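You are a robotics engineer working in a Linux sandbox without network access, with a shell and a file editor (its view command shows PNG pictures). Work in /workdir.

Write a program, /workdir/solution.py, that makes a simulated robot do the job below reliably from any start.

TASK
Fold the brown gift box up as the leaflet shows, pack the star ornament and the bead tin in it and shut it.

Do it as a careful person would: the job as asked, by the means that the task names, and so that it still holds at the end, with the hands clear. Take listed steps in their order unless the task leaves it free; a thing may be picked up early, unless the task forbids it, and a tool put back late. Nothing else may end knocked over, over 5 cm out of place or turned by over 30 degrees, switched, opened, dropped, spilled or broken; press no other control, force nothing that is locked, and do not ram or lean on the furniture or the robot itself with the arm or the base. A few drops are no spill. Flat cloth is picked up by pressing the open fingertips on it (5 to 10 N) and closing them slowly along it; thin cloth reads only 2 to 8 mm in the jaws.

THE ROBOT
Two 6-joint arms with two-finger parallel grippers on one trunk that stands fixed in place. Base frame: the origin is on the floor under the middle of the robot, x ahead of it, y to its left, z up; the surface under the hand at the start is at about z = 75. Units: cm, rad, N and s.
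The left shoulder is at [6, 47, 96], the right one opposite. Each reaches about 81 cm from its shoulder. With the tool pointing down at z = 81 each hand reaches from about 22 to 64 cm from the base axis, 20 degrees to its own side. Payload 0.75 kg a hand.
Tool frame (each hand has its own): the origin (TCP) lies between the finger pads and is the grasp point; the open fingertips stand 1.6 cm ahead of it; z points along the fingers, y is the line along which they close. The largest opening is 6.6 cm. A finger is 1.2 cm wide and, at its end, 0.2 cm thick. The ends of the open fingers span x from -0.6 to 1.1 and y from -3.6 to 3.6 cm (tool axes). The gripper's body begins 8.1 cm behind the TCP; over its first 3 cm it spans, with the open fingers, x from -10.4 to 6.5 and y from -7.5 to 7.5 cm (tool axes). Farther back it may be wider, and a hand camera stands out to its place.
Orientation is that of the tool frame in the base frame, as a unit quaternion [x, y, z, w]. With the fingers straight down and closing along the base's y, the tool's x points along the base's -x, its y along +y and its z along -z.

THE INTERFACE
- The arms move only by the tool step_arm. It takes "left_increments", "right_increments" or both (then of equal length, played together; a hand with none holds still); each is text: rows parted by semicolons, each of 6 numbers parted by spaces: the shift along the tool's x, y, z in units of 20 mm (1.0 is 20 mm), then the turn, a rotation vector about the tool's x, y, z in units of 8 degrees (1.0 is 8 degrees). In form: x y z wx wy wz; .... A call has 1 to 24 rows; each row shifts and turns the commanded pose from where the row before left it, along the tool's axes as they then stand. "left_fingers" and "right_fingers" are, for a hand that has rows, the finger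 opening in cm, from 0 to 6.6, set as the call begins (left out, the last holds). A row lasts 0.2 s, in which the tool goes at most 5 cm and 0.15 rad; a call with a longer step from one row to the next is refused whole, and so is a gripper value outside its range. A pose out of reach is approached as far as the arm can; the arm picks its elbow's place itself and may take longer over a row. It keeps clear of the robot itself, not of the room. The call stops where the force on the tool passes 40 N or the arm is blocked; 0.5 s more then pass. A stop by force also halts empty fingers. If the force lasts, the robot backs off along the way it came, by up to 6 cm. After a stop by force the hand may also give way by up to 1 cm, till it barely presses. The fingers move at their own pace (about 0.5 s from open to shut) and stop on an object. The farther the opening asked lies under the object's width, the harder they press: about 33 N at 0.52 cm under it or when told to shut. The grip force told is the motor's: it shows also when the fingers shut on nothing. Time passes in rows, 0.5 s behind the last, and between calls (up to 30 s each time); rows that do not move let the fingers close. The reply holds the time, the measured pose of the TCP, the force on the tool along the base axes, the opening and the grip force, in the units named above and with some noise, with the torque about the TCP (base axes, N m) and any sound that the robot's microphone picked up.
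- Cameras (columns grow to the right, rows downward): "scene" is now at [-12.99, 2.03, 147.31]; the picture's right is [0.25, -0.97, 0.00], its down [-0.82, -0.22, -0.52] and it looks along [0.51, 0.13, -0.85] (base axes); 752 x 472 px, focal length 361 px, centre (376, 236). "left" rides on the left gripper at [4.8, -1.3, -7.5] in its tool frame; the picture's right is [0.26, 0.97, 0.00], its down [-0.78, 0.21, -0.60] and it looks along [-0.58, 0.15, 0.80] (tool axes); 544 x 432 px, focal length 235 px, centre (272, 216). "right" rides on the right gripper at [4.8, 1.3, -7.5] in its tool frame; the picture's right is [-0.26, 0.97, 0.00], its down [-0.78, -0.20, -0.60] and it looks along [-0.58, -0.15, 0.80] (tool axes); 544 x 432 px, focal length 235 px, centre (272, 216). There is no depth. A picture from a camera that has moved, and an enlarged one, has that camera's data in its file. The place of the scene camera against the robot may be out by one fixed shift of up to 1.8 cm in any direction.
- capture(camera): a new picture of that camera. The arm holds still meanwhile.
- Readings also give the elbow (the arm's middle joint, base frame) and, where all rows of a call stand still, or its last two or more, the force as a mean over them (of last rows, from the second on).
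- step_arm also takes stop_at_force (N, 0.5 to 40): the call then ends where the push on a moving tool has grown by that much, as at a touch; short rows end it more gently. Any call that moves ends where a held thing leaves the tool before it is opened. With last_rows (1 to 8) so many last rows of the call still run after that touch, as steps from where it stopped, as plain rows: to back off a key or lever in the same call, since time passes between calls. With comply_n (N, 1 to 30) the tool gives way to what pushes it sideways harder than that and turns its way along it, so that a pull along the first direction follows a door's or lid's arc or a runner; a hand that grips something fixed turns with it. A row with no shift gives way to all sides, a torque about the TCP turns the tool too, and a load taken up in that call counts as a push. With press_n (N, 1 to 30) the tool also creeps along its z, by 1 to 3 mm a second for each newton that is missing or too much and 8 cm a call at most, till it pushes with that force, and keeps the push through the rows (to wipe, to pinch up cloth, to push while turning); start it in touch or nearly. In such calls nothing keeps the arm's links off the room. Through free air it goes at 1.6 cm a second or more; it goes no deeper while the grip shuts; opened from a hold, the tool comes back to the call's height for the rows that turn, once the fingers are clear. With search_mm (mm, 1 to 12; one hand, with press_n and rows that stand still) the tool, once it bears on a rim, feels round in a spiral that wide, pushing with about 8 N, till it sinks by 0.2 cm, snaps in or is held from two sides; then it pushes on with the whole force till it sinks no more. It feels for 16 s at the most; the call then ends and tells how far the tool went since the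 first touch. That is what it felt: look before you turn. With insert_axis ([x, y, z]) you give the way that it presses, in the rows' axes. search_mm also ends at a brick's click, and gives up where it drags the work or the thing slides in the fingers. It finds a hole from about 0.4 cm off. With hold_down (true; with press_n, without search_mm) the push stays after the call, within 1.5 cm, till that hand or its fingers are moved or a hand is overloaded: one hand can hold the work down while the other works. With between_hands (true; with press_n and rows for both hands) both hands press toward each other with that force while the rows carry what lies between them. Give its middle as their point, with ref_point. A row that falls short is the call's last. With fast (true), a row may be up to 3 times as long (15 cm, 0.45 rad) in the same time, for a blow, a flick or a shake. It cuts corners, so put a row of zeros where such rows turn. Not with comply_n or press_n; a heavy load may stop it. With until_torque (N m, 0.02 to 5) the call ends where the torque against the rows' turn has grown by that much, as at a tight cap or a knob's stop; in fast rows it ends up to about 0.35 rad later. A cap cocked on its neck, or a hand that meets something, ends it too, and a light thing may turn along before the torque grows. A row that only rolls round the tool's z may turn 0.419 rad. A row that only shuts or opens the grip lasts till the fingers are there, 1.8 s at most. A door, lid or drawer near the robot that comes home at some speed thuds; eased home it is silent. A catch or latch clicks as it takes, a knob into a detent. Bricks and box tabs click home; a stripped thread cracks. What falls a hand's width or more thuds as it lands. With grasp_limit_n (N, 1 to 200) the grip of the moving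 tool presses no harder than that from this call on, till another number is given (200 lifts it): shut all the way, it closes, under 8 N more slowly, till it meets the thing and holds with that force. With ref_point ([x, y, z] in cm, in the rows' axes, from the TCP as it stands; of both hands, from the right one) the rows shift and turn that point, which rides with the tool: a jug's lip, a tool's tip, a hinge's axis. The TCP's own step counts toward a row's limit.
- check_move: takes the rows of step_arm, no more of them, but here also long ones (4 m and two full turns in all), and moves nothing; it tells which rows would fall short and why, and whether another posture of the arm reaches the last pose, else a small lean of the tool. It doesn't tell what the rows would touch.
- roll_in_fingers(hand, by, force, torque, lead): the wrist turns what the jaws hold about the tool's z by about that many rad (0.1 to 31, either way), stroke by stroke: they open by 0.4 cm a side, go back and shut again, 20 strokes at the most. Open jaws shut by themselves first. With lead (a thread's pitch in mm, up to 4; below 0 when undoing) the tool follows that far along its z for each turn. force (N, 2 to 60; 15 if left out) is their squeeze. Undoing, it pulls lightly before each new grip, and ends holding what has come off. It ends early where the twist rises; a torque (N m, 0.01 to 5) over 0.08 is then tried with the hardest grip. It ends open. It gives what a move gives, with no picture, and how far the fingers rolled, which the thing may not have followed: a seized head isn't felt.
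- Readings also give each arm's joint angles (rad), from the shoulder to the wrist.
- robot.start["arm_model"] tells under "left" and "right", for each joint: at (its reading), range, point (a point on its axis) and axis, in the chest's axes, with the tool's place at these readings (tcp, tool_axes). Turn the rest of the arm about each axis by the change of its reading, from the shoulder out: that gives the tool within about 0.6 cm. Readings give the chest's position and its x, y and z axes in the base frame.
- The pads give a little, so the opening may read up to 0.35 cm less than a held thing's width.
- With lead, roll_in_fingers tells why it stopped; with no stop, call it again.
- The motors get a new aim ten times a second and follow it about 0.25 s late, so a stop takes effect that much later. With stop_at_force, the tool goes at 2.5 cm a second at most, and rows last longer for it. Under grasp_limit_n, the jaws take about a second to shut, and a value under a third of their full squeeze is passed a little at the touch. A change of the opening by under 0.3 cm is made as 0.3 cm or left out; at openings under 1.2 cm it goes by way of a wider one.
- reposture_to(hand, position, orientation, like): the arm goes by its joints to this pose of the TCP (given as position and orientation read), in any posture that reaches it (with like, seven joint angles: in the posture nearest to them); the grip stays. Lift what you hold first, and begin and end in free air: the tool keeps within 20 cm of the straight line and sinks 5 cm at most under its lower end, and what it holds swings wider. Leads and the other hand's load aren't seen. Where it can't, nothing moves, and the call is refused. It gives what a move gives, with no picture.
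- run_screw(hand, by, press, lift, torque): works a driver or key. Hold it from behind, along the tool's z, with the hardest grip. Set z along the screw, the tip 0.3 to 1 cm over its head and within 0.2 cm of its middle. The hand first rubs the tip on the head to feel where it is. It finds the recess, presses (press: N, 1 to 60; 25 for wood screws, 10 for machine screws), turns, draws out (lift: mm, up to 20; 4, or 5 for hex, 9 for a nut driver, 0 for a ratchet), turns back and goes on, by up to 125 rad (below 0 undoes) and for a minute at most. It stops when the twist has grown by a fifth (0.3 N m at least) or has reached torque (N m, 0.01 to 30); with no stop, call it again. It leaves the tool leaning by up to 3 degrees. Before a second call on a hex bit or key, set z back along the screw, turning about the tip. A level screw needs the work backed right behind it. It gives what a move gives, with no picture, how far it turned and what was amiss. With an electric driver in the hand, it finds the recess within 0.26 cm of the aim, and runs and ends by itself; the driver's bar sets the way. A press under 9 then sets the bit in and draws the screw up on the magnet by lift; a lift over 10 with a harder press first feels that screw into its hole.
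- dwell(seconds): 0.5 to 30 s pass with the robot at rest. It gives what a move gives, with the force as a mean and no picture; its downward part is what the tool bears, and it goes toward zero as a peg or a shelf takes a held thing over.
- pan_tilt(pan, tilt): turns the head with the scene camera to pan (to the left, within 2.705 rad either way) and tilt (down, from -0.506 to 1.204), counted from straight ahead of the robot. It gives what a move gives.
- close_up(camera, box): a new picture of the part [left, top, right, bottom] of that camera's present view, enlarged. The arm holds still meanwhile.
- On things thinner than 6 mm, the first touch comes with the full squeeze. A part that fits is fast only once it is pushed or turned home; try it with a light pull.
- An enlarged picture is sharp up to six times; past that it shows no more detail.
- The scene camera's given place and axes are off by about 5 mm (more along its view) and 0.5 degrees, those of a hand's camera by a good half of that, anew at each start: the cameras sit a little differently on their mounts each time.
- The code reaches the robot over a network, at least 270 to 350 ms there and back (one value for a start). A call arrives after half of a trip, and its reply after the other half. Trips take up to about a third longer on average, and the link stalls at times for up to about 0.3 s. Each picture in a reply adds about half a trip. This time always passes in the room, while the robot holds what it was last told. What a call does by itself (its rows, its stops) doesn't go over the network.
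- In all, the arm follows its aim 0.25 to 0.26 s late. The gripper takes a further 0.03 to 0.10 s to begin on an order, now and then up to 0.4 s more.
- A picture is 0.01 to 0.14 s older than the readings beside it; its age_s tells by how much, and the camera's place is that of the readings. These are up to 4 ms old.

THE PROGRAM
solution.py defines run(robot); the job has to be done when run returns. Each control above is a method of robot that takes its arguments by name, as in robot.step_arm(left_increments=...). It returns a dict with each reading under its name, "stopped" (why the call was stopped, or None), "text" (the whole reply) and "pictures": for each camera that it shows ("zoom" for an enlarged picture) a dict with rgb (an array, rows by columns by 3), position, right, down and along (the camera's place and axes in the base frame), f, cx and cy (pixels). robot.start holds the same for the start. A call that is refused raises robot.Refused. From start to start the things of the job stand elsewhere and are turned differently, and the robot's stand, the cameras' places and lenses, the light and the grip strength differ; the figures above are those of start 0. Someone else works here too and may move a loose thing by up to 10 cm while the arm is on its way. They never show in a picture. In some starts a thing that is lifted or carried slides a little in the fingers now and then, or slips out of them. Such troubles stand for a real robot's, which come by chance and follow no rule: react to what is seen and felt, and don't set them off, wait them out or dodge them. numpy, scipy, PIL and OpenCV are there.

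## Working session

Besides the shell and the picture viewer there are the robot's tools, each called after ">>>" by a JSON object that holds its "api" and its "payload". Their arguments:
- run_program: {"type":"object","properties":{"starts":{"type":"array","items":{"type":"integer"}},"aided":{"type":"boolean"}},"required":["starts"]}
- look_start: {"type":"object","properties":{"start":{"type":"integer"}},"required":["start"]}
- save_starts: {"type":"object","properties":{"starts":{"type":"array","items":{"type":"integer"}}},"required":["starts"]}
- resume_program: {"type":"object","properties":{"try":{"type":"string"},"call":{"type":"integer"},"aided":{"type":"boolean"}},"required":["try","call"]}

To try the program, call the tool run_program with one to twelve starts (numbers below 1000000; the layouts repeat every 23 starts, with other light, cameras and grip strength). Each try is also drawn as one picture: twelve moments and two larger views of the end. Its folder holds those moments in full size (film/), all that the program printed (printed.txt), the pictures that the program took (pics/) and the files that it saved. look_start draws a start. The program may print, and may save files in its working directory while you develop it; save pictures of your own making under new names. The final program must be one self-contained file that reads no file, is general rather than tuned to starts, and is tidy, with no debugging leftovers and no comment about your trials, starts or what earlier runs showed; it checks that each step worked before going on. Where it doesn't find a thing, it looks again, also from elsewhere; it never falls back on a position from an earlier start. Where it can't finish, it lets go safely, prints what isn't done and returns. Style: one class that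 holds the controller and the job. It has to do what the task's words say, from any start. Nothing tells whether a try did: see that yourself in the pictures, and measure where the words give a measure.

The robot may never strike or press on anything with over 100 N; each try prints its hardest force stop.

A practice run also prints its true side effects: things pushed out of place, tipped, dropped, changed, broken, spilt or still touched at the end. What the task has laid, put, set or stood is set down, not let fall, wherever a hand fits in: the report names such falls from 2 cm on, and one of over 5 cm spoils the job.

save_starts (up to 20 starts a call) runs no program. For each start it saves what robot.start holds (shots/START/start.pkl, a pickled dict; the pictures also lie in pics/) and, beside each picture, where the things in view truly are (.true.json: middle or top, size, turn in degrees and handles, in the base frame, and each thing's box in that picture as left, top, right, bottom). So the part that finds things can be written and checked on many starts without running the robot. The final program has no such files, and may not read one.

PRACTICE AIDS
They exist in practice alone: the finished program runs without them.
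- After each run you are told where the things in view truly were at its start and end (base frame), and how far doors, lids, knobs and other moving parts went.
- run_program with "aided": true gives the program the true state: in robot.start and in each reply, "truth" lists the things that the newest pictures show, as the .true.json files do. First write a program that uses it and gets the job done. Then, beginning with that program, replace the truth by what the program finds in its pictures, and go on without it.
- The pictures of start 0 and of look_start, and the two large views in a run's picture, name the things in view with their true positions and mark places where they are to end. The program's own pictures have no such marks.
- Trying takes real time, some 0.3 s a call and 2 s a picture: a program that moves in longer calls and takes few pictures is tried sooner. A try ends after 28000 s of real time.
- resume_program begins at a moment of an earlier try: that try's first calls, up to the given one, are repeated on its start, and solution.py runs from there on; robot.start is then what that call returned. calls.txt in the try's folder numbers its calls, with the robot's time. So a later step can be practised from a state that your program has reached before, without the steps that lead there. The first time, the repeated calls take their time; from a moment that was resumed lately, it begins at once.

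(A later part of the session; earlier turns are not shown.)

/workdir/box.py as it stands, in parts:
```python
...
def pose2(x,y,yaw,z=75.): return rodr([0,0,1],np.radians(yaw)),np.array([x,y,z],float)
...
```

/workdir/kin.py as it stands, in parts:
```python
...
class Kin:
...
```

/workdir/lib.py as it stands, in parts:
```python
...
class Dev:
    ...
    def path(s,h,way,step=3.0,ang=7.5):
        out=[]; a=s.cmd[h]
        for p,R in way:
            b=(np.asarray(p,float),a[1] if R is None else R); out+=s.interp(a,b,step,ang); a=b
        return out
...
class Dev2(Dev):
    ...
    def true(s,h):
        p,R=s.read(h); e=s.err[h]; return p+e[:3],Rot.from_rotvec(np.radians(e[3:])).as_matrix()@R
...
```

```bash
cd /workdir; ls; wc -l *.py tools/*
```

```text
__pycache__
box.py
kin.py
lib.py
pics
runs
shots
solution.py
start0
tools
    137 box.py
     31 kin.py
    111 lib.py
     33 solution.py
      0 tools/__pycache__
     19 tools/geo.py
     11 tools/mont.py
      2 tools/out.sh
     15 tools/rect.py
     40 tools/tips.py
    399 totalwc: tools/__pycache__: Is a directory
```

```bash
cd /workdir; cat lib.py; cat kin.py; cat box.py; cat solution.py
```

```text
import numpy as np, cv2, pickle
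from scipy.spatial.transform import Rotation as Rot
from scipy.optimize import least_squares
def unit(v):
    v=np.asarray(v,float); return v/np.linalg.norm(v)
def rot(axis,deg): return Rot.from_rotvec(unit(axis)*np.radians(deg)).as_matrix()
def frame(z,y):
    z=unit(z); y=np.asarray(y,float); y=unit(y-z*(y@z)); return np.column_stack([np.cross(y,z),y,z])
def rv(R): return Rot.from_matrix(R).as_rotvec()
class Dev:
    def __init__(s,robot):
        s.r=robot; s.last=robot.start; s.cmd={h:s.read(h) for h in ('left','right')}; s.n=0
    def read(s,h):
        return np.array(s.last[h+'_position'],float), Rot.from_quat(s.last[h+'_orientation']).as_matrix()
    def force(s,h): return np.array(s.last[h+'_ft_force'])
    def rows(s,h,poses):
        p,R=s.cmd[h]; out=[]
        for q,Q in poses:
            out.append(np.r_[R.T@(q-p)/2, np.degrees(rv(R.T@Q))/8]); p,R=q,Q
        return ';'.join(' '.join('%.5f'%v for v in r) for r in out)
    def interp(s,a,b,step=3.0,ang=7.5,n=None):
        w=rv(a[1].T@b[1])
        if n is None: n=max(1,int(np.ceil(max(np.linalg.norm(b[0]-a[0])/step,np.degrees(np.linalg.norm(w))/ang))))
        return [(a[0]+(b[0]-a[0])*k/n, a[1]@Rot.from_rotvec(w*k/n).as_matrix()) for k in range(1,n+1)]
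    def play(s,paths,fingers={},**kw):
        n=max(len(v) for v in paths.values())
        paths={h:list(v)+[v[-1]]*(n-len(v)) for h,v in paths.items()}
        for i in range(0,n,24):
            a=dict(kw)
            for h,v in paths.items():
                a[h+'_increments']=s.rows(h,v[i:i+24])
                if h in fingers: a[h+'_fingers']=fingers[h]
            s.last=s.r.step_arm(**a); s.n+=1
            for h,v in paths.items(): s.cmd[h]=v[i:i+24][-1]
            if s.last['stopped'] or 'out of reach' in s.last['text']:
                print('STOPPED',s.last['stopped'])
                for h in paths: s.cmd[h]=s.read(h)
                return False
        return True
    def path(s,h,way,step=3.0,ang=7.5):
        out=[]; a=s.cmd[h]
        for p,R in way:
            b=(np.asarray(p,float),a[1] if R is None else R); out+=s.interp(a,b,step,ang); a=b
        return out
    def go(s,h,p,R=None,f=None,step=3.0,**kw):
        return s.play({h:s.path(h,[(p,R)],step)},{} if f is None else {h:f},**kw)
    def show(s,h,tag=''):
        p,R=s.read(h); q,Q=s.cmd[h]
        print(tag,h,'cmd',np.round(q,2),'read-cmd',np.round(p-q,2),'rot',np.round(np.degrees(rv(R@Q.T)),1),'F',s.force(h),'op',s.last[h+'_opening'],s.last[h+'_grasp_force'])
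    def pic(s,cam,name=None,box=None):
        r=s.r.capture(camera=cam) if box is None else s.r.close_up(camera=cam,box=[int(b) for b in box]); s.n+=1
        p=r['pictures'][cam if box is None else 'zoom']
        if 'truth' in r: s.truth={t['name'].replace('brown gift box','').strip() or 'box':t for t in r['truth']}
        if name:
            cv2.imwrite(name+'.png',p['rgb'][...,::-1]); pickle.dump((p,{k:v for k,v in s.last.items() if k!='pictures'},r.get('truth')),open(name+'.pkl','wb'))
        return p

from kin import Kin
import box as BX
from tools.tips import corners
np.set_printoptions(precision=2,suppress=True,linewidth=200)
UP=np.array([0,0,1.])
class Dev2(Dev):
    def __init__(s,robot):
        super().__init__(robot)
        s.kin={h:Kin(robot.start,h) for h in ('left','right')} if 'arm_model' in robot.start else None
        s.err={h:np.zeros(6) for h in ('left','right')}; s.mount={}; s.ang={}; s.op={'left':6.6,'right':6.6}
    def q(s,h): return np.array(s.last[h+'_joint angles'])[[0,1,3,4,5,6]]
    def calib(s,h,c):
        g=1 if h=='right' else -1
        right=np.array([-.2565*g,.9665,0]); along=unit([-.5765,-.153*g,.8027]); right=unit(right-along*(right@along))
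        cam=dict(position=np.array([4.82,1.29*g,-7.45]),right=right,along=along,down=np.cross(along,right),f=c['f'],cx=c['cx'],cy=c['cy'])
        u=corners(c,h)
        if h=='left': u[:,0]=543-u[:,0]
        P=np.array([(.9,-3.33*g,1.6),(-.15,-3.33*g,1.6),(.92,3.33*g,1.6),(-.15,3.33*g,1.6)])
        r=least_squares(lambda t:(BX.proj(dict(cam,position=t),P)-u).ravel(),cam['position'],loss='soft_l1')
        print('mount',h,r.x,np.abs(r.fun).max()); cam['position']=r.x; s.mount[h]=cam
    def handpic(s,h,name=None):
        c=s.pic(h,name); p,R=s.read(h); m=s.mount[h]
        c=dict(c,position=p+R@m['position'],right=R@m['right'],down=R@m['down'],along=R@m['along'])
        c['mask']=None
        dark=(cv2.GaussianBlur(c['rgb'],(0,0),1).max(2)<55).astype(np.uint8)
        c['mask']=cv2.dilate(cv2.morphologyEx(dark,cv2.MORPH_OPEN,np.ones((13,13))),np.ones((9,9))).astype('f')
        return c
    def setbox(s):
        t=s.truth['box']; s.B=BX.pose2(*t['centre'][:2],t['yaw']-180)
    def angles(s,tag='',cam='scene',name=None):
        s.pic(cam,name); N={'right side':'sideR','left side':'sideL','right front ear':'fearR','left front ear':'fearL','right back ear':'bearR','left back ear':'bearL','front wall':'front','wall top':'top','inner wall':'inner','back wall':'back','lid':'lid','lid flap':'flap','right lid wing':'wingR','left lid wing':'wingL'}
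        a={N[k]:t['now'] for k,t in s.truth.items() if k in N}; s.ang.update(a); b=s.truth.get('box',{})
        print(tag,'box',b.get('centre'),b.get('yaw'),b.get('tilt'),{k:v for k,v in a.items() if abs(v)>.5})
    def locate(s,h,name=None,**kw):
        c=s.handpic(h); p,R=s.read(h); F=BX.frames(s.B,s.ang)
        x,i=BX.fit_cam(F,c,p,s.err[h],**kw); s.err[h]=x
        print('err',h,x,i)
        if name: cv2.imwrite(name+'.png',BX.draw(F,BX.moved(c,x,p))[...,::-1])
    def W(s,p): return s.B[0]@np.asarray(p,float)+s.B[1]
    def V(s,v): return s.B[0]@np.asarray(v,float)
    def true(s,h):
        p,R=s.read(h); e=s.err[h]; return p+e[:3],Rot.from_rotvec(np.radians(e[3:])).as_matrix()@R
    def tipB(s,h,tip):
        p,R=s.true(h); return s.B[0].T@(p+R@np.asarray(tip)-s.B[1])
    def aim(s,h,pB,RB,tip):
        """command pose that puts tool point tip at box point pB"""
        R=s.B[0]@RB; p=s.W(pB)-R@np.asarray(tip,float); e=s.err[h]
        return p-e[:3],Rot.from_rotvec(-np.radians(e[3:])).as_matrix()@R
    def goB(s,h,pB,RB,tip,**kw): return s.go(h,*s.aim(h,pB,RB,tip),**kw)
    def play(s,paths,fingers={},**kw):
        ok=super().play(paths,fingers,**kw)
        extra=[l for l in s.last['text'].split('\n') if not l.startswith(('time_s','left_','right_','chest','head pan','left joints','right joints'))]
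        if extra: print('TEXT',extra)
        return ok
import numpy as np
from scipy.spatial.transform import Rotation as Rot
def rodr(a,t):
    K=np.array([[0,-a[2],a[1]],[a[2],0,-a[0]],[-a[1],a[0],0]])
    return np.eye(3)+np.sin(t)*K+(1-np.cos(t))*K@K
class Kin:
    def __init__(s,start,h):
        m=start['arm_model'][h]; s.idx=[i for i in range(7) if np.linalg.norm(m['axis'][i])>.5]
        c=np.array(start['chest position'])
        s.at=np.array(m['at'])[s.idx]; s.rng=np.array(m['range'])[s.idx]
        s.pt=np.array(m['point'])[s.idx]+c; s.ax=np.array(m['axis'])[s.idx]; s.ax/=np.linalg.norm(s.ax,axis=1)[:,None]
        s.tcp=np.array(m['tcp'])+c; s.R0=Rot.from_matrix(np.array(m['tool_axes']).T).as_matrix()
    def fk(s,q,full=False):
        R=np.eye(3); t=np.zeros(3); P=[];A=[]
        for i in range(6):
            P.append(R@s.pt[i]+t); A.append(R@s.ax[i])
            Q=rodr(s.ax[i],q[i]-s.at[i]); t=t+R@(s.pt[i]-Q@s.pt[i]); R=R@Q
        p=R@s.tcp+t
        return (p,R@s.R0,np.array(P),np.array(A)) if full else (p,R@s.R0)
    def jac(s,q):
        p,R,P,A=s.fk(q,True); return np.vstack([np.cross(A,p-P).T,A.T])
    def ik(s,p,R,q=None):
        q=np.array([np.arctan2(*(np.asarray(p)-s.pt[1])[[1,0]])*s.ax[0][2],.5,1.2,0,1.3,0] if q is None else q,float)
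        for it in range(80):
            a,B,P,A=s.fk(q,True)
            e=np.r_[p-a,15*Rot.from_matrix(R@B.T).as_rotvec()]
            if np.linalg.norm(e)<.01: break
            J=np.vstack([np.cross(A,a-P).T,15*A.T])
            dq=np.linalg.solve(J.T@J+.3*np.eye(6),J.T@e); q=q+dq*min(1,.4/np.abs(dq).max())
        return q,np.linalg.norm(e)
    def margin(s,q): return np.minimum(q-s.rng[:,0],s.rng[:,1]-q).min()
import numpy as np, cv2
from kin import rodr
from scipy.spatial.transform import Rotation as Rot
T=0.3
def _panels():
    P={}
    def add(n,parent,pt,axis,poly,bound):
        P[n]=dict(parent=parent,pt=np.array([*pt,T/2]),axis=np.array([*axis,0.]),poly=np.array(poly,float),bound=bound)
    # bound = indices of edges that are creases
    add('base',None,(0,0),(1,0),[(7.65,-8.15),(7.65,8.15),(-7.65,8.15),(-7.65,-8.15)],(0,1,2,3))
    add('front','base',(0,8.15),(1,0),[(-7.65,8.15),(7.65,8.15),(7.8,8.6),(7.8,13.26),(-7.8,13.26),(-7.8,8.6)],(0,3))
    add('top','front',(0,13.26),(1,0),[(-7.35,13.26),(7.35,13.26),(7.35,13.94),(-7.35,13.94)],(0,2))
    add('inner','top',(0,13.94),(1,0),[(-7.35,13.94),(7.35,13.94),(7.1,18.82),(5.85,18.82),(5.7,19.12),(2.55,19.12),(2.4,18.82),(-2.4,18.82),(-2.55,19.12),(-5.7,19.12),(-5.85,18.82),(-7.1,18.82)],(0,))
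    add('back','base',(0,-8.15),(-1,0),[(7.65,-8.15),(-7.65,-8.15),(-7.65,-13.26),(7.65,-13.26)],(0,2))
    add('lid','back',(0,-13.26),(-1,0),[(7.25,-13.26),(-7.25,-13.26),(-7.25,-28.5),(7.25,-28.5)],(0,1,2,3))
    add('flap','lid',(0,-28.5),(-1,0),[(6.8,-28.5),(-6.8,-28.5),(-5.6,-32.67),(5.6,-32.67)],(0,))
    for k,g in (('L',1),('R',-1)):
        m=lambda L:[(g*x,y) for x,y in L]
        add('side'+k,'base',(g*7.65,0),(0,-g),m([(7.65,7.83),(7.65,-7.83),(12.77,-7.83),(12.77,7.83)]),(0,1,3))
        add('fear'+k,'side'+k,(g*10,7.82),(1,0),m([(7.93,7.82),(12.55,7.82),(12.55,11.9),(11.5,13.83),(7.93,13.83)]),(0,))
        add('bear'+k,'side'+k,(g*10,-7.82),(-1,0),m([(7.93,-7.82),(12.55,-7.82),(12.55,-11.6),(11.55,-13.52),(7.93,-13.52)]),(0,))
        add('wing'+k,'lid',(g*7.18,-20),(0,-g),m([(7.18,-27.8),(7.18,-13.8),(8.2,-13.96),(9.35,-14.95),(10.55,-16.5),(11.62,-18.45),(11.62,-26.07)]),(0,))
    for p in P.values():
        a=p['poly']; b=np.roll(a,-1,0); p['sgn']=np.sign(np.sum(a[:,0]*b[:,1]-a[:,1]*b[:,0]))
    return P
PANELS=_panels()
SLOTS=[np.array([(g*2.35,7.33),(g*6.0,7.33),(g*6.0,7.79),(g*2.35,7.79)]) for g in (1,-1)]
def frames(pose,ang):
    """pose (R,t) of B; returns panel->(R,t) taking flat coords to world"""
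    F={}
    for n,p in PANELS.items():
        if p['parent'] is None: F[n]=pose; continue
        R,t=F[p['parent']]; Q=rodr(p['axis'],np.radians(ang.get(n,0.)))
        F[n]=(R@Q,t+R@(p['pt']-Q@p['pt']))
    return F
def pose2(x,y,yaw,z=75.): return rodr([0,0,1],np.radians(yaw)),np.array([x,y,z],float)
def _samples(step=.35):
    S={}
    for n,p in PANELS.items():
        rows=[]
        loops=[(p['poly'],p['sgn'],p['bound'])]
        if n=='base': loops+=[(s,-np.sign(s[0,0]),()) for s in SLOTS]
        for a,sg,bound in loops:
            for i in range(len(a)):
                if i in bound: continue
                u,v=a[i],a[(i+1)%len(a)]; L=np.linalg.norm(v-u); d=(v-u)/L; k=max(1,int(L/step))
                for f in (np.arange(k)+.5)/k: rows.append([*(u+(v-u)*f),*d,sg*d[1],-sg*d[0]])
        S[n]=np.array(rows).reshape(-1,6)
    return S
SAMPLES=_samples()
def proj(c,P):
    d=P-c['position']; z=d@c['along']; z=np.maximum(z,.1)
    return np.stack([c['cx']-.5+c['f']*(d@c['right'])/z,c['cy']-.5+c['f']*(d@c['down'])/z],-1)
def inpoly(poly,q):
    a=poly[:,None,:]; b=np.roll(poly,-1,0)[:,None,:]
    cr=((a[...,1]>q[:,1])!=(b[...,1]>q[:,1]))&(q[:,0]<(b[...,0]-a[...,0])*(q[:,1]-a[...,1])/(b[...,1]-a[...,1]+1e-12)+a[...,0])
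    return cr.sum(0)%2==1
def hits(F,eye,P,skip=None):
    """for rays eye->P: (hidden before P, card behind P)"""
    hid=np.zeros(len(P),bool); beh=hid.copy()
    for n,(R,t) in F.items():
        if n==skip: continue
        e=(eye-t)@R; q=(P-t)@R; z=T if e[2]>0 else 0.
        dz=q[:,2]-e[2]; s=(z-e[2])/np.where(np.abs(dz)<1e-9,1e-9,dz)
        ins=inpoly(PANELS[n]['poly'],(e+(q-e)*s[:,None])[:,:2])&(s>0)
        gap=(s-1)*np.linalg.norm(q-e,axis=1)
        hid|=ins&(gap<-.1); beh|=ins&(gap>.1)
    return hid,beh
def edge_points(F,c,names=None):
    """visible outline points of each panel's camera-facing face: name-> (local pts, local dirs, local normals, dark(edge face visible), card behind)"""
    out={}
    eye=c['position']
    for n in names or PANELS:
        S=SAMPLES[n]
        if not len(S): continue
        R,t=F[n]; e=(eye-t)@R
        L=np.c_[S[:,:2],np.full(len(S),T if e[2]>T/2 else 0.)]; W=L@R.T+t
        hid,beh=hits(F,eye,W,n)
        v=e-L; v/=np.linalg.norm(v,axis=1)[:,None]
        dark=(v[:,:2]*S[:,4:6]).sum(1)
        ok=~hid&((W-eye)@c['along']>2)&(np.abs(v[:,2])>.08)
        z=np.zeros(ok.sum())
        out[n]=(L[ok],np.c_[S[ok,2:4],z],np.c_[S[ok,4:6],z],dark[ok],beh[ok])
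    return out
def moved(c,x,about):
    Q=Rot.from_rotvec(np.radians(x[3:6])).as_matrix(); d=dict(c)
    d['position']=about+x[:3]+Q@(c['position']-about)
    for k in ('right','down','along'): d[k]=Q@c[k]
    return d
def samp(im,uv): return cv2.remap(im,uv[...,0].astype('f'),uv[...,1].astype('f'),cv2.INTER_LINEAR,borderMode=cv2.BORDER_REPLICATE)
def prep(c):
    if 'log' not in c:
        im=cv2.GaussianBlur(c['rgb'].astype('f'),(0,0),.7); c['log']=np.log(im+8)
        c['card']=((im[...,0]>im[...,1]*1.04)&(im[...,0]>im[...,2]*1.2)&(im[...,0]>45)).astype('f')
    return c
def match(F,c,reach,names=None):
    """-> list of (name, local pts, image normal, measured uv, weight)"""
    H,Wd=c['rgb'].shape[:2]; out=[]
    offs=np.arange(-reach-2,reach+2.01,.5)
    for n,(L,D,N,dark,beh) in edge_points(F,c,names).items():
        if not len(L): continue
        R,t=F[n]; uv=proj(c,L@R.T+t); d=proj(c,(L+.05*D)@R.T+t)-uv; o=proj(c,(L+.05*N)@R.T+t)-uv
        nn=np.c_[d[:,1],-d[:,0]]; nn/=np.linalg.norm(nn,axis=1)[:,None]+1e-12; nn*=np.sign((nn*o).sum(1))[:,None]
        ok=(uv[:,0]>3)&(uv[:,1]>3)&(uv[:,0]<Wd-4)&(uv[:,1]<H-4)
        if not ok.any(): continue
        L,uv,nn=L[ok],uv[ok],nn[ok]
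        G=uv[:,None]+nn[:,None]*offs[None,:,None]
        pr=samp(c['log'],G)[...,0]; cd=samp(c['card'],G)
        if 'mask' in c: cd=cd*(samp(c['mask'],G)<.01)
        pr=np.exp(pr)
        g=(pr[:,2:-6]-pr[:,6:-2])/pr[:,:-8]*cd[:,:-8]; oo=offs[4:-4]
        k=np.argmax(g*(1-.3*np.abs(oo)/reach),1); i=np.arange(len(k)); kk=np.clip(k,1,len(oo)-2)
        a,b,e=g[i,kk-1],g[i,kk],g[i,kk+1]; sub=np.clip(.5*(a-e)/np.minimum(a-2*b+e,-1e-6),-1,1)
        good=(g[i,k]>.15)&(k==kk)
        out.append((n,L[good],nn[good],(uv+nn*(oo[kk]+.5*sub)[:,None])[good],len(L)))
    return out
def draw(F,c,scale=1):
    im=cv2.resize(c['rgb'],None,fx=scale,fy=scale).copy()
    for n,(L,*_) in edge_points(F,c).items():
        R,t=F[n]
        for u in (proj(c,L@R.T+t)+.5)*scale-.5:
            if np.abs(u).max()<5000: cv2.circle(im,(int(round(u[0])),int(round(u[1]))),1,(255,0,255),-1)
    return im
from scipy.optimize import least_squares
def fit_cam(F,c,about,x0=None,sig=(.6,.6,.6,3,3,3),reaches=(30,20,12,8,5,3,3)):
    prep(c); x0=np.zeros(6) if x0 is None else np.array(x0,float); x=x0.copy(); sig=np.array(sig)
    for reach in reaches:
        M=match(F,moved(c,x,about),reach)
        W=np.vstack([L@F[n][0].T+F[n][1] for n,L,*_ in M]); N=np.vstack([m[2] for m in M]); U=np.vstack([m[3] for m in M])
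        res=lambda x:((proj(moved(c,x,about),W)-U)*N).sum(1)
        for it in range(3):
            r=res(x); J=np.stack([(res(x+1e-3*e)-r)/1e-3 for e in np.eye(6)],1)
            w=1/(1+(r/max(.6,reach/4))**2)/ 4
            Hs=J.T@(J*w[:,None])+np.diag(1/sig**2)
            x=x-np.linalg.solve(Hs,J.T@(w*r)+(x-x0)/sig**2)
    r=res(x)
    return x,dict(n=len(r),tot=sum(m[4] for m in M),inl=int((np.abs(r)<1).sum()),med=round(float(np.median(np.abs(r))),2),sd=np.round(np.sqrt(np.diag(np.linalg.inv(Hs))),2))
import sys; sys.path.insert(0,'/workdir')
from lib import *
def run(robot):
    d=Dev2(robot); h='right'; K=d.kin[h]
    for k in ('left','right'): d.calib(k,robot.start['pictures'][k])
    d.angles(); d.setbox()
    d.go('left',[30,40,108])
    def RR(a): return rot([0,1,0],-a)@frame([0,0,-1],[-1,0,0])
    inn=[.38,-3.33,1.6]; out=[.38,3.33,1.6]; mid=[.38,0,1.6]
    d.goB(h,[-6.5,-1,2],RR(2),inn); d.locate(h)
    d.goB(h,[-6.5,-1,-1.5],RR(2),inn,step=.5)
    d.play({h:[d.cmd[h]]*6},{h:0},grasp_limit_n=11)
    d.goB(h,[-6.5,-1,-1.5],RR(-32),inn); d.angles(cam=h)
    d.play({h:[d.cmd[h]]*3},{h:6.6}); d.angles(cam=h)
    d.goB(h,[-6.5,-1,7],RR(-20),inn); d.angles(cam=h); d.setbox()
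    d.goB(h,[-14,-3,7],RR(18),mid,f=0)
    RL=frame([-.3,-1,-1],[1,0,0])
    d.goB('left',[1,5,3],RL,mid,f=0); d.locate('left')
    d.goB('left',[1,5,-2],RL,mid,step=1); d.show('left')
    d.goB(h,[-13.5,-3,.3],RR(18),mid)
    cur=d.ang['sideR']
    def P(th,r=4.0):
        t=np.radians(th)
        a=np.array([-7.65-5.1*np.cos(t)+.8,-3,.15+5.1*np.sin(t)-.3]); b=np.array([-7.65-r*np.cos(t)-.2*np.sin(t),-3,.15+r*np.sin(t)-.2*np.cos(t)])
        w=np.clip((th-70)/40,0,1); return a*(1-w)+b*w
    def A(th): return RR(np.interp(th,[60,120],[18,0]))
    for tgt in (70,90,110,130,150,170,185):
        d.angles('start',cam=h); d.setbox(); cur=d.ang['sideR']
        ths=np.arange(max(cur-12,10),tgt+.1,7)
        d.play({h:d.path(h,[d.aim(h,P(t),A(t),mid) for t in list(ths)+[tgt]])}); d.angles(tgt,cam=h,name=f'a{tgt}'); d.show(h)
        back=np.arange(tgt,tgt*.6-25,-7)
        d.play({h:d.path(h,[d.aim(h,P(t),A(t),mid) for t in back])}); d.angles('rel',cam=h)
    robot.dwell(seconds=20); d.angles('later',cam=h)
```

View /workdir/start0/pics/000_scene.png

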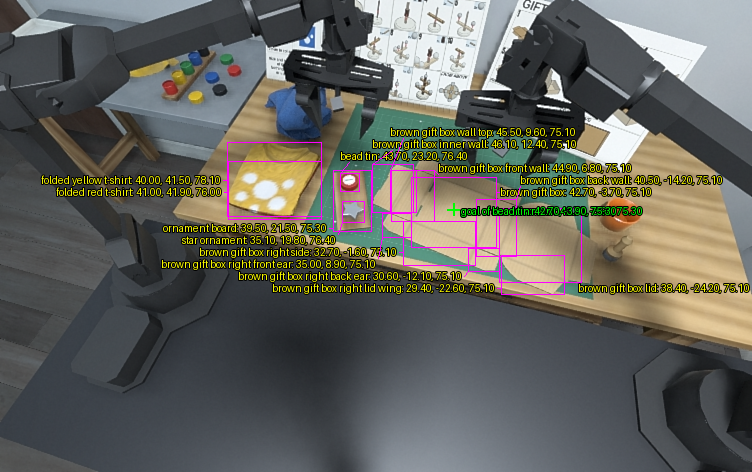

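```bash
cd /workdir; ls runs pics shots/0 shots/0/pics; python -c "
import json
t=json.load(open('shots/0/pics/000_scene.true.json'))
for k in (t if isinstance(t,list) else t['things']): print(k)
"; cat tools/tips.py tools/mont.py tools/out.sh
```

```text
pics:

runs:
003_start0
004_start0
005_start0
006_start0
007_start0
008_start0
009_start0
010_start0
011_start0
012_start0
013_start0

shots/0:
pics
start.pkl

shots/0/pics:
000_left.json
000_left.png
000_left.true.json
000_right.json
000_right.png
000_right.true.json
000_scene.json
000_scene.png
000_scene.true.json
{'name': 'brown gift box', 'centre': [42.7, -3.7, 75.1], 'size': [15.3, 16.3, 0.3], 'yaw': 168.0, 'tilt': 0, 'foot_top_z': [75.0, 75.3], 'box': [411, 177, 496, 247]}
{'name': 'star ornament', 'centre': [35.1, 19.8, 76.4], 'size': [5.5, 5.2, 1.7], 'yaw': -58.0, 'tilt': 0, 'foot_top_z': [75.6, 77.3], 'box': [342, 201, 364, 222]}
{'name': 'brown gift box inside', 'top': [42.7, -3.9, 75.3], 'size': [12.6, 12.6], 'yaw': 168.0}
{'name': 'bead tin', 'centre': [43.7, 23.2, 76.4], 'size': [4.8, 4.8, 1.7], 'yaw': -68.0, 'tilt': 0, 'foot_top_z': [75.6, 77.3], 'box': [340, 173, 359, 191]}
{'name': 'brown gift box right back ear', 'centre': [30.6, -12.1, 75.1], 'handles': [[30.5, -14.3, 75.1]], 'moves': 'turns', 'axis': [-0.98, 0.21, 0.0], 'pivot': [31.1, -9.3, 75.1], 'now': 0.0, 'shut_open': [90.0, 0.0], 'box': [468, 248, 499, 271]}
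{'name': 'ornament board', 'centre': [39.5, 21.5, 75.3], 'size': [8.0, 18.0, 0.6], 'yaw': -68.0, 'tilt': 0, 'foot_top_z': [75.0, 75.6], 'box': [333, 170, 371, 231]}
{'name': 'brown gift box right side', 'centre': [32.7, -1.6, 75.1], 'moves': 'turns', 'axis': [0.21, 0.98, 0.0], 'pivot': [35.3, -2.2, 75.1], 'now': -0.0, 'shut_open': [90.0, 0.0], 'box': [403, 221, 475, 265]}
{'name': 'brown gift box right front ear', 'centre': [35.0, 8.9, 75.1], 'handles': [[35.9, 11.0, 75.1]], 'moves': 'turns', 'axis': [0.98, -0.21, 0.0], 'pivot': [34.3, 6.0, 75.1], 'now': -0.0, 'shut_open': [90.0, 0.0], 'box': [382, 213, 411, 237]}
{'name': 'brown gift box back wall', 'centre': [40.5, -14.2, 75.1], 'moves': 'turns', 'axis': [-0.98, 0.21, 0.0], 'pivot': [41.1, -11.7, 75.1], 'now': -0.0, 'shut_open': [90.0, 0.0], 'box': [476, 199, 516, 256]}
{'name': 'brown gift box inner wall', 'centre': [46.1, 12.4, 75.1], 'handles': [[46.5, 14.0, 75.1]], 'moves': 'turns', 'axis': [0.98, -0.21, 0.0], 'pivot': [45.6, 9.9, 75.1], 'now': 0.0, 'shut_open': [90.0, 0.0], 'box': [372, 164, 413, 212]}
{'name': 'brown gift box right lid wing', 'centre': [29.4, -22.6, 75.1], 'handles': [[27.7, -23.5, 75.1]], 'moves': 'turns', 'axis': [0.21, 0.98, 0.0], 'pivot': [31.4, -22.7, 75.1], 'now': 0.0, 'shut_open': [90.0, 0.0], 'box': [501, 255, 564, 294]}
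{'name': 'brown gift box wall top', 'centre': [45.5, 9.6, 75.1], 'moves': 'turns', 'axis': [0.98, -0.21, 0.0], 'pivot': [45.5, 9.2, 75.1], 'now': -0.0, 'shut_open': [90.0, 0.0], 'box': [390, 170, 416, 212]}
{'name': 'brown gift box front wall', 'centre': [44.9, 6.8, 75.1], 'moves': 'turns', 'axis': [0.98, -0.21, 0.0], 'pivot': [44.4, 4.3, 75.1], 'now': -0.0, 'shut_open': [90.0, 0.0], 'box': [391, 170, 434, 221]}
{'name': 'folded yellow t-shirt', 'centre': [40.0, 41.5, 78.1], 'size': [18.9, 22.9, 2.1], 'yaw': -89.0, 'tilt': 0, 'foot_top_z': [77.1, 79.2], 'box': [227, 142, 321, 216]}
{'name': 'brown gift box lid', 'centre': [38.4, -24.2, 75.1], 'moves': 'turns', 'axis': [-0.98, 0.21, 0.0], 'pivot': [40.0, -16.7, 75.1], 'now': 0.0, 'shut_open': [90.0, 0.0], 'box': [499, 208, 581, 282]}
{'name': 'folded red t-shirt', 'centre': [41.0, 41.9, 76.0], 'size': [18.9, 22.9, 2.1], 'yaw': -91.0, 'tilt': 0, 'foot_top_z': [74.8, 77.2], 'box': [228, 161, 321, 219]}
import sys; sys.path.insert(0,'/workdir')
from box import *; import pickle
np.set_printoptions(precision=3,suppress=True,linewidth=200)
# nominal silhouettes (right cam): for each finger 4 points: far-top, cornerA, cornerB, far-inner
NOM=[np.array([(150,211),(191,185),(200,203),(192,245)],float),np.array([(385,149),(342,146),(342,168),(362,206)],float)]
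def corners(c,h):
    g=cv2.GaussianBlur(c['rgb'].astype('f').max(2),(0,0),.6)
    if h=='left': g=g[:,::-1].copy()
    out=[]
    for P in NOM:
        P=P.copy()
        def seg(P,i):
            a,b=P[i],P[i+1]; f=np.linspace(.15,.85,12)[:,None]; d=(b-a)/np.linalg.norm(b-a); n=np.array([d[1],-d[0]])
            if n@(P.mean(0)-(a+b)/2)>0: n=-n
            return a+(b-a)*f,n
        S=[seg(P,i) for i in range(3)]; pts=np.vstack([s[0] for s in S]); nn=np.vstack([np.tile(s[1],(12,1)) for s in S])
        sh=np.array([(x,y) for x in range(-22,23) for y in range(-22,23)],float)
        lg=np.log(g+10)
        sc=np.clip(samp(lg,sh[:,None]+pts+2*nn)-samp(lg,sh[:,None]+pts-2*nn),0,.8).mean(1)
        P+=sh[sc.argmax()]; L=[]
        for i in range(3):
            p,n=seg(P,i); o=np.arange(-5,5.01,.1); pr=samp(g,p[:,None]+n*o[None,:,None])
            k=np.argmax(pr[:,16:]-pr[:,:-16],1)+8; e=p+n*o[k][:,None]
            vx,vy,x0,y0=cv2.fitLine(e.astype('f'),cv2.DIST_HUBER,0,.01,.01).ravel(); L.append(np.array([vy,-vx,vx*y0-vy*x0]))
        for i in range(2):
            x=np.cross(L[i],L[i+1]); out.append(x[:2]/x[2])
    return np.array(out)
if __name__=='__main__':
  for h in ('left','right'):
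    A=[]
    for s in range(23):
        d=pickle.load(open(f'shots/{s}/start.pkl','rb'))
        A.append(corners(d['pictures'][h],h).ravel())
    A=np.array(A); print(h); print(np.median(A,0)); print(A.std(0))
    print(np.linalg.svd(A-A.mean(0))[1])
    m=np.median(A,0).reshape(4,2)
    right=np.array([-.2565,.9665,0]); along=np.array([-.5765,-.153,.8027]); down=np.cross(along,right); pos=np.array([4.82,1.29,-7.45])
    for u in m:
        r=along+right*(u[0]-271.5)/235.4+down*(u[1]-215.5)/235.4
        print([ (pos+r*(z-pos[2])/r[2]).round(2) for z in (1.3,1.6,1.9)])
import sys
from PIL import Image
# usage: mont.py out ncols [rot] files...
out=sys.argv[1]; n=int(sys.argv[2]); fs=sys.argv[3:]
rot=0
if fs[0]=='rot': rot=180; fs=fs[1:]
a=[Image.open(f).convert('RGB').rotate(rot) for f in fs]
w=max(i.width for i in a); h=max(i.height for i in a)
im=Image.new('RGB',(w*n,h*((len(a)+n-1)//n)))
for k,i in enumerate(a): im.paste(i,((k%n)*w,(k//n)*h))
im.save(out)
#!/bin/bash
R=$(ls -d /workdir/runs/* | tail -1); echo $R; cut -c1-${1:-220} $R/printed.txt
```

```bash
cd /workdir; cat > tools/lay.py <<'E'
import sys,json,pickle; sys.path.insert(0,'/workdir')
from lib import *
def truth(s):
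    T={}
    for c in ('scene','left','right'):
        t=json.load(open(f'/workdir/shots/{s}/pics/000_{c}.true.json'))
        for k in (t if isinstance(t,list) else t['things']): T[k['name']]=k
    return T
if __name__=='__main__':
  for s in range(23):
    T=truth(s); b=T['brown gift box']; B=BX.pose2(*b['centre'][:2],(b['yaw']-180+180)%360-180)
    st=pickle.load(open(f'shots/{s}/start.pkl','rb')); K={h:Kin(st,h) for h in ('left','right')}
    sh={h:K[h].pt[1] for h in K}
    def D(p): w=B[0]@np.array([*p,0])+B[1]; return '%2.0f/%2.0f'%tuple(np.linalg.norm((w-sh[h])[:2]) for h in ('left','right'))
    inB=lambda n:np.round((B[0].T@(np.array(T[n]['centre'])-B[1]))[:2]).astype(int) if n in T else None
    print(s,b['centre'][:2],round((b['yaw'])%360-180),'near',D((-10,0)),'far',D((10,0)),'inner',D((0,16)),'fearL',D((7,10)),'bearL',D((7,-10)),'wingL',D((9,-21)),'flap',D((0,-30)),'board',inB('ornament board'),round(T['ornament board']['yaw']-b['yaw'])%180,'dab',inB('paint dabber'),[inB(n) for n in T if 'beaker' in n])
E
python tools/lay.py
```

```text
0 [42.7, -3.7] -12 near 56/53 far 70/62 inner 53/71 fearL 62/69 bearL 75/52 wingL 84/46 flap 86/34 board [-8 24] 124 dab None []
1 [50.9, -16.5] 4 near 73/46 far 83/63 inner 65/64 fearL 74/66 bearL 90/57 wingL 100/56 flap 105/47 board [-2 27] 87 dab None []
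2 [44.9, -12.9] 10 near 68/43 far 76/61 inner 57/62 fearL 66/63 bearL 83/54 wingL 94/54 flap 100/44 board [ 0 26] 82 dab None []Traceback (most recent call last):
  File "/workdir/tools/lay.py", line 16, in <module>
    print(s,b['centre'][:2],round((b['yaw'])%360-180),'near',D((-10,0)),'far',D((10,0)),'inner',D((0,16)),'fearL',D((7,10)),'bearL',D((7,-10)),'wingL',D((9,-21)),'flap',D((0,-30)),'board',inB('ornament board'),round(T['ornament board']['yaw']-b['yaw'])%180,'dab',inB('paint dabber'),[inB(n) for n in T if 'beaker' in n])
                                                                                                                                                                                                                        ~^^^^^^^^^^^^^^^^^^
KeyError: 'ornament board'
```

```bash
cd /workdir; sed -i "s/round(T\['ornament board'\]\['yaw'\]-b\['yaw'\])%180/round(T.get('ornament board',b)['yaw']-b['yaw'])%180,'star',inB('star ornament'),'tin',inB('bead tin')/" tools/lay.py; python tools/lay.py; python - <<'E'
import sys; sys.path.insert(0,'/workdir')
from tools.lay import *
st=pickle.load(open('shots/0/start.pkl','rb')); K=Kin(st,'right'); print(K.pt,K.ax,K.rng,K.at)
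for s in range(23): print(s,[n for n in truth(s) if 'gift box' not in n])
E
```

```text
0 [42.7, -3.7] -12 near 56/53 far 70/62 inner 53/71 fearL 62/69 bearL 75/52 wingL 84/46 flap 86/34 board [-8 24] 124 star [-12  21] tin [-5 27] dab None []
1 [50.9, -16.5] 4 near 73/46 far 83/63 inner 65/64 fearL 74/66 bearL 90/57 wingL 100/56 flap 105/47 board [-2 27] 87 star [-7 27] tin [ 2 27] dab None []
2 [44.9, -12.9] 10 near 68/43 far 76/61 inner 57/62 fearL 66/63 bearL 83/54 wingL 94/54 flap 100/44 board [ 0 26] 82 star [-5 27] tin [ 5 25] dab None []
3 [41.7, -22.1] 33 near 79/34 far 77/54 inner 62/47 fearL 67/52 bearL 87/51 wingL 98/56 flap 108/52 board None 0 star [13 26] tin [21 23] dab [-20 -26] []
4 [43.4, -6.1] -14 near 58/51 far 73/61 inner 56/70 fearL 65/68 bearL 77/51 wingL 86/45 flap 88/32 board [-7 24] 103 star [-12  23] tin [-3 25] dab None []
5 [45.4, -0.1] -8 near 54/57 far 69/67 inner 52/75 fearL 61/73 bearL 73/58 wingL 83/52 flap 84/39 board [-9 29] 103 star [-14  28] tin [-5 30] dab None []
6 [48.7, -2.9] 13 near 62/53 far 71/70 inner 52/71 fearL 61/73 bearL 78/63 wingL 88/62 flap 93/52 board [ 7 27] 79 star [ 2 28] tin [11 26] dab None []
7 [46.9, 4.2] -34 near 49/65 far 69/67 inner 58/81 fearL 65/76 bearL 69/57 wingL 75/47 flap 72/36 board None 0 star [-26  12] tin [-18  17] dab None []
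8 [48.7, -3.2] -1 near 60/55 far 73/68 inner 55/74 fearL 64/73 bearL 78/60 wingL 88/56 flap 91/44 board [-8 26] 92 star [-13  26] tin [-4 27] dab None []
9 [42.7, -0.6] -21 near 52/57 far 69/63 inner 54/75 fearL 62/71 bearL 71/53 wingL 80/44 flap 80/32 board None 0 star [-14  22] tin [-5 25] dab None []
10 [46.0, -7.4] 14 near 64/48 far 72/65 inner 53/66 fearL 62/68 bearL 79/58 wingL 90/58 flap 96/48 board [11 25] 78 star [ 6 26] tin [15 24] dab None []
11 [44.2, -23.8] 22 near 80/35 far 82/55 inner 65/50 fearL 72/54 bearL 91/51 wingL 103/55 flap 110/50 board None 0 star [11 26] tin [19 21] dab [-18 -31] []
12 [42.5, 2.9] -29 near 48/61 far 67/64 inner 54/78 fearL 61/73 bearL 68/53 wingL 75/44 flap 74/32 board None 0 star [-15  23] tin [-7 28] dab None []
13 [48.4, -24.7] 46 near 87/39 far 81/57 inner 68/45 fearL 72/53 bearL 92/58 wingL 102/65 flap 113/64 board [15 29] 59 star [19 26] tin [11 31] dab [-28 -14] [array([-22, -22])]
14 [42.9, -14.9] 30 near 73/39 far 73/59 inner 56/54 fearL 63/58 bearL 82/55 wingL 94/58 flap 102/52 board [17 18] 60 star [13 20] tin [21 16] dab None []
15 [48.1, -17.0] 12 near 74/43 far 81/61 inner 62/60 fearL 71/62 bearL 89/55 wingL 99/56 flap 105/48 board None 0 star [ 4 26] tin [13 24] dab None []
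16 [50.5, -13.9] 2 near 70/48 far 81/64 inner 63/66 fearL 72/67 bearL 88/57 wingL 98/56 flap 102/46 board [ 0 28] 82 star [-5 29] tin [ 5 28] dab None []
17 [42.8, -9.6] 29 near 68/43 far 69/62 inner 52/59 fearL 59/62 bearL 78/58 wingL 89/60 flap 97/53 board [20 23] 60 star [16 25] tin [24 20] dab None []
18 [44.8, -3.0] -21 near 55/56 far 72/63 inner 57/74 fearL 65/71 bearL 75/53 wingL 83/45 flap 83/32 board None 0 star [-10  25] tin [-1 29] dab None []
19 [45.6, 3.5] 12 near 54/57 far 64/72 inner 46/75 fearL 55/76 bearL 71/64 wingL 82/62 flap 86/50 board [ 4 25] 73 star [ 0 27] tin [ 9 24] dab None []
20 [45.8, -7.6] 0 near 62/49 far 74/64 inner 55/68 fearL 65/68 bearL 80/55 wingL 90/52 flap 93/41 board [ 2 27] 85 star [-3 27] tin [ 7 26] dab None []
21 [44.9, -3.4] 18 near 61/50 far 68/67 inner 49/68 fearL 57/70 bearL 76/61 wingL 86/60 flap 92/50 board [11 24] 73 star [ 6 26] tin [15 23] dab None []
22 [43.1, -4.7] 35 near 64/47 far 65/66 inner 48/62 fearL 54/66 bearL 74/62 wingL 85/64 flap 94/57 board [19 20] 40 star [16 24] tin [22 16] dab None []
[[  5.98 -47.    91.21]
 [  5.98 -47.    96.01]
 [ 13.93 -32.61 121.8 ]
 [ 23.4  -15.46 125.84]
 [ 28.14  -6.89 127.86]
 [ 28.01  -7.08 117.39]] [[ 0.    0.    1.  ]
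 [-0.88  0.48  0.  ]
 [-0.88  0.48  0.  ]
 [ 0.47  0.86  0.2 ]
 [-0.88  0.48  0.  ]
 [-0.01 -0.02 -1.  ]] [[-3.05  3.05]
 [-1.82  1.22]
 [ 0.03  3.11]
 [-3.05  3.05]
 [-1.83  2.2 ]
 [-3.05  3.05]] [1.07 0.37 1.   0.   1.8  1.06]
0 ['star ornament', 'bead tin', 'ornament board', 'folded yellow t-shirt', 'folded red t-shirt']
1 ['star ornament', 'bead tin', 'ornament board']
2 ['star ornament', 'bead tin', 'ornament board', 'folded yellow t-shirt', 'folded red t-shirt']
3 ['star ornament', 'bead tin', 'paint dabber']
4 ['star ornament', 'bead tin', 'folded yellow t-shirt', 'folded red t-shirt', 'ornament board', 'blue t-shirt']
5 ['star ornament', 'bead tin', 'ornament board', 'folded yellow t-shirt', 'folded red t-shirt']
6 ['star ornament', 'bead tin', 'folded yellow t-shirt', 'ornament board', 'folded red t-shirt']
7 ['star ornament', 'bead tin', 'folded yellow t-shirt']
8 ['star ornament', 'bead tin', 'ornament board', 'folded yellow t-shirt', 'folded red t-shirt']
9 ['star ornament', 'bead tin']
10 ['star ornament', 'bead tin', 'folded yellow t-shirt', 'ornament board']
11 ['star ornament', 'bead tin', 'paint dabber']
12 ['star ornament', 'bead tin', 'folded yellow t-shirt', 'folded red t-shirt']
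13 ['star ornament', 'bead tin', 'paint dabber', 'ornament board', 'orange beaker']
14 ['star ornament', 'bead tin', 'folded yellow t-shirt', 'ornament board', 'folded red t-shirt']
15 ['star ornament', 'bead tin']
16 ['star ornament', 'bead tin', 'ornament board', 'folded yellow t-shirt', 'folded red t-shirt']
17 ['star ornament', 'bead tin', 'ornament board', 'folded yellow t-shirt', 'folded red t-shirt']
18 ['star ornament', 'bead tin']
19 ['star ornament', 'bead tin', 'folded yellow t-shirt', 'ornament board', 'folded red t-shirt', 'blue t-shirt']
20 ['star ornament', 'bead tin', 'ornament board', 'folded yellow t-shirt', 'folded red t-shirt']
21 ['star ornament', 'bead tin', 'folded yellow t-shirt', 'folded red t-shirt', 'ornament board', 'blue t-shirt']
22 ['star ornament', 'bead tin', 'folded yellow t-shirt', 'ornament board', 'folded red t-shirt']
```

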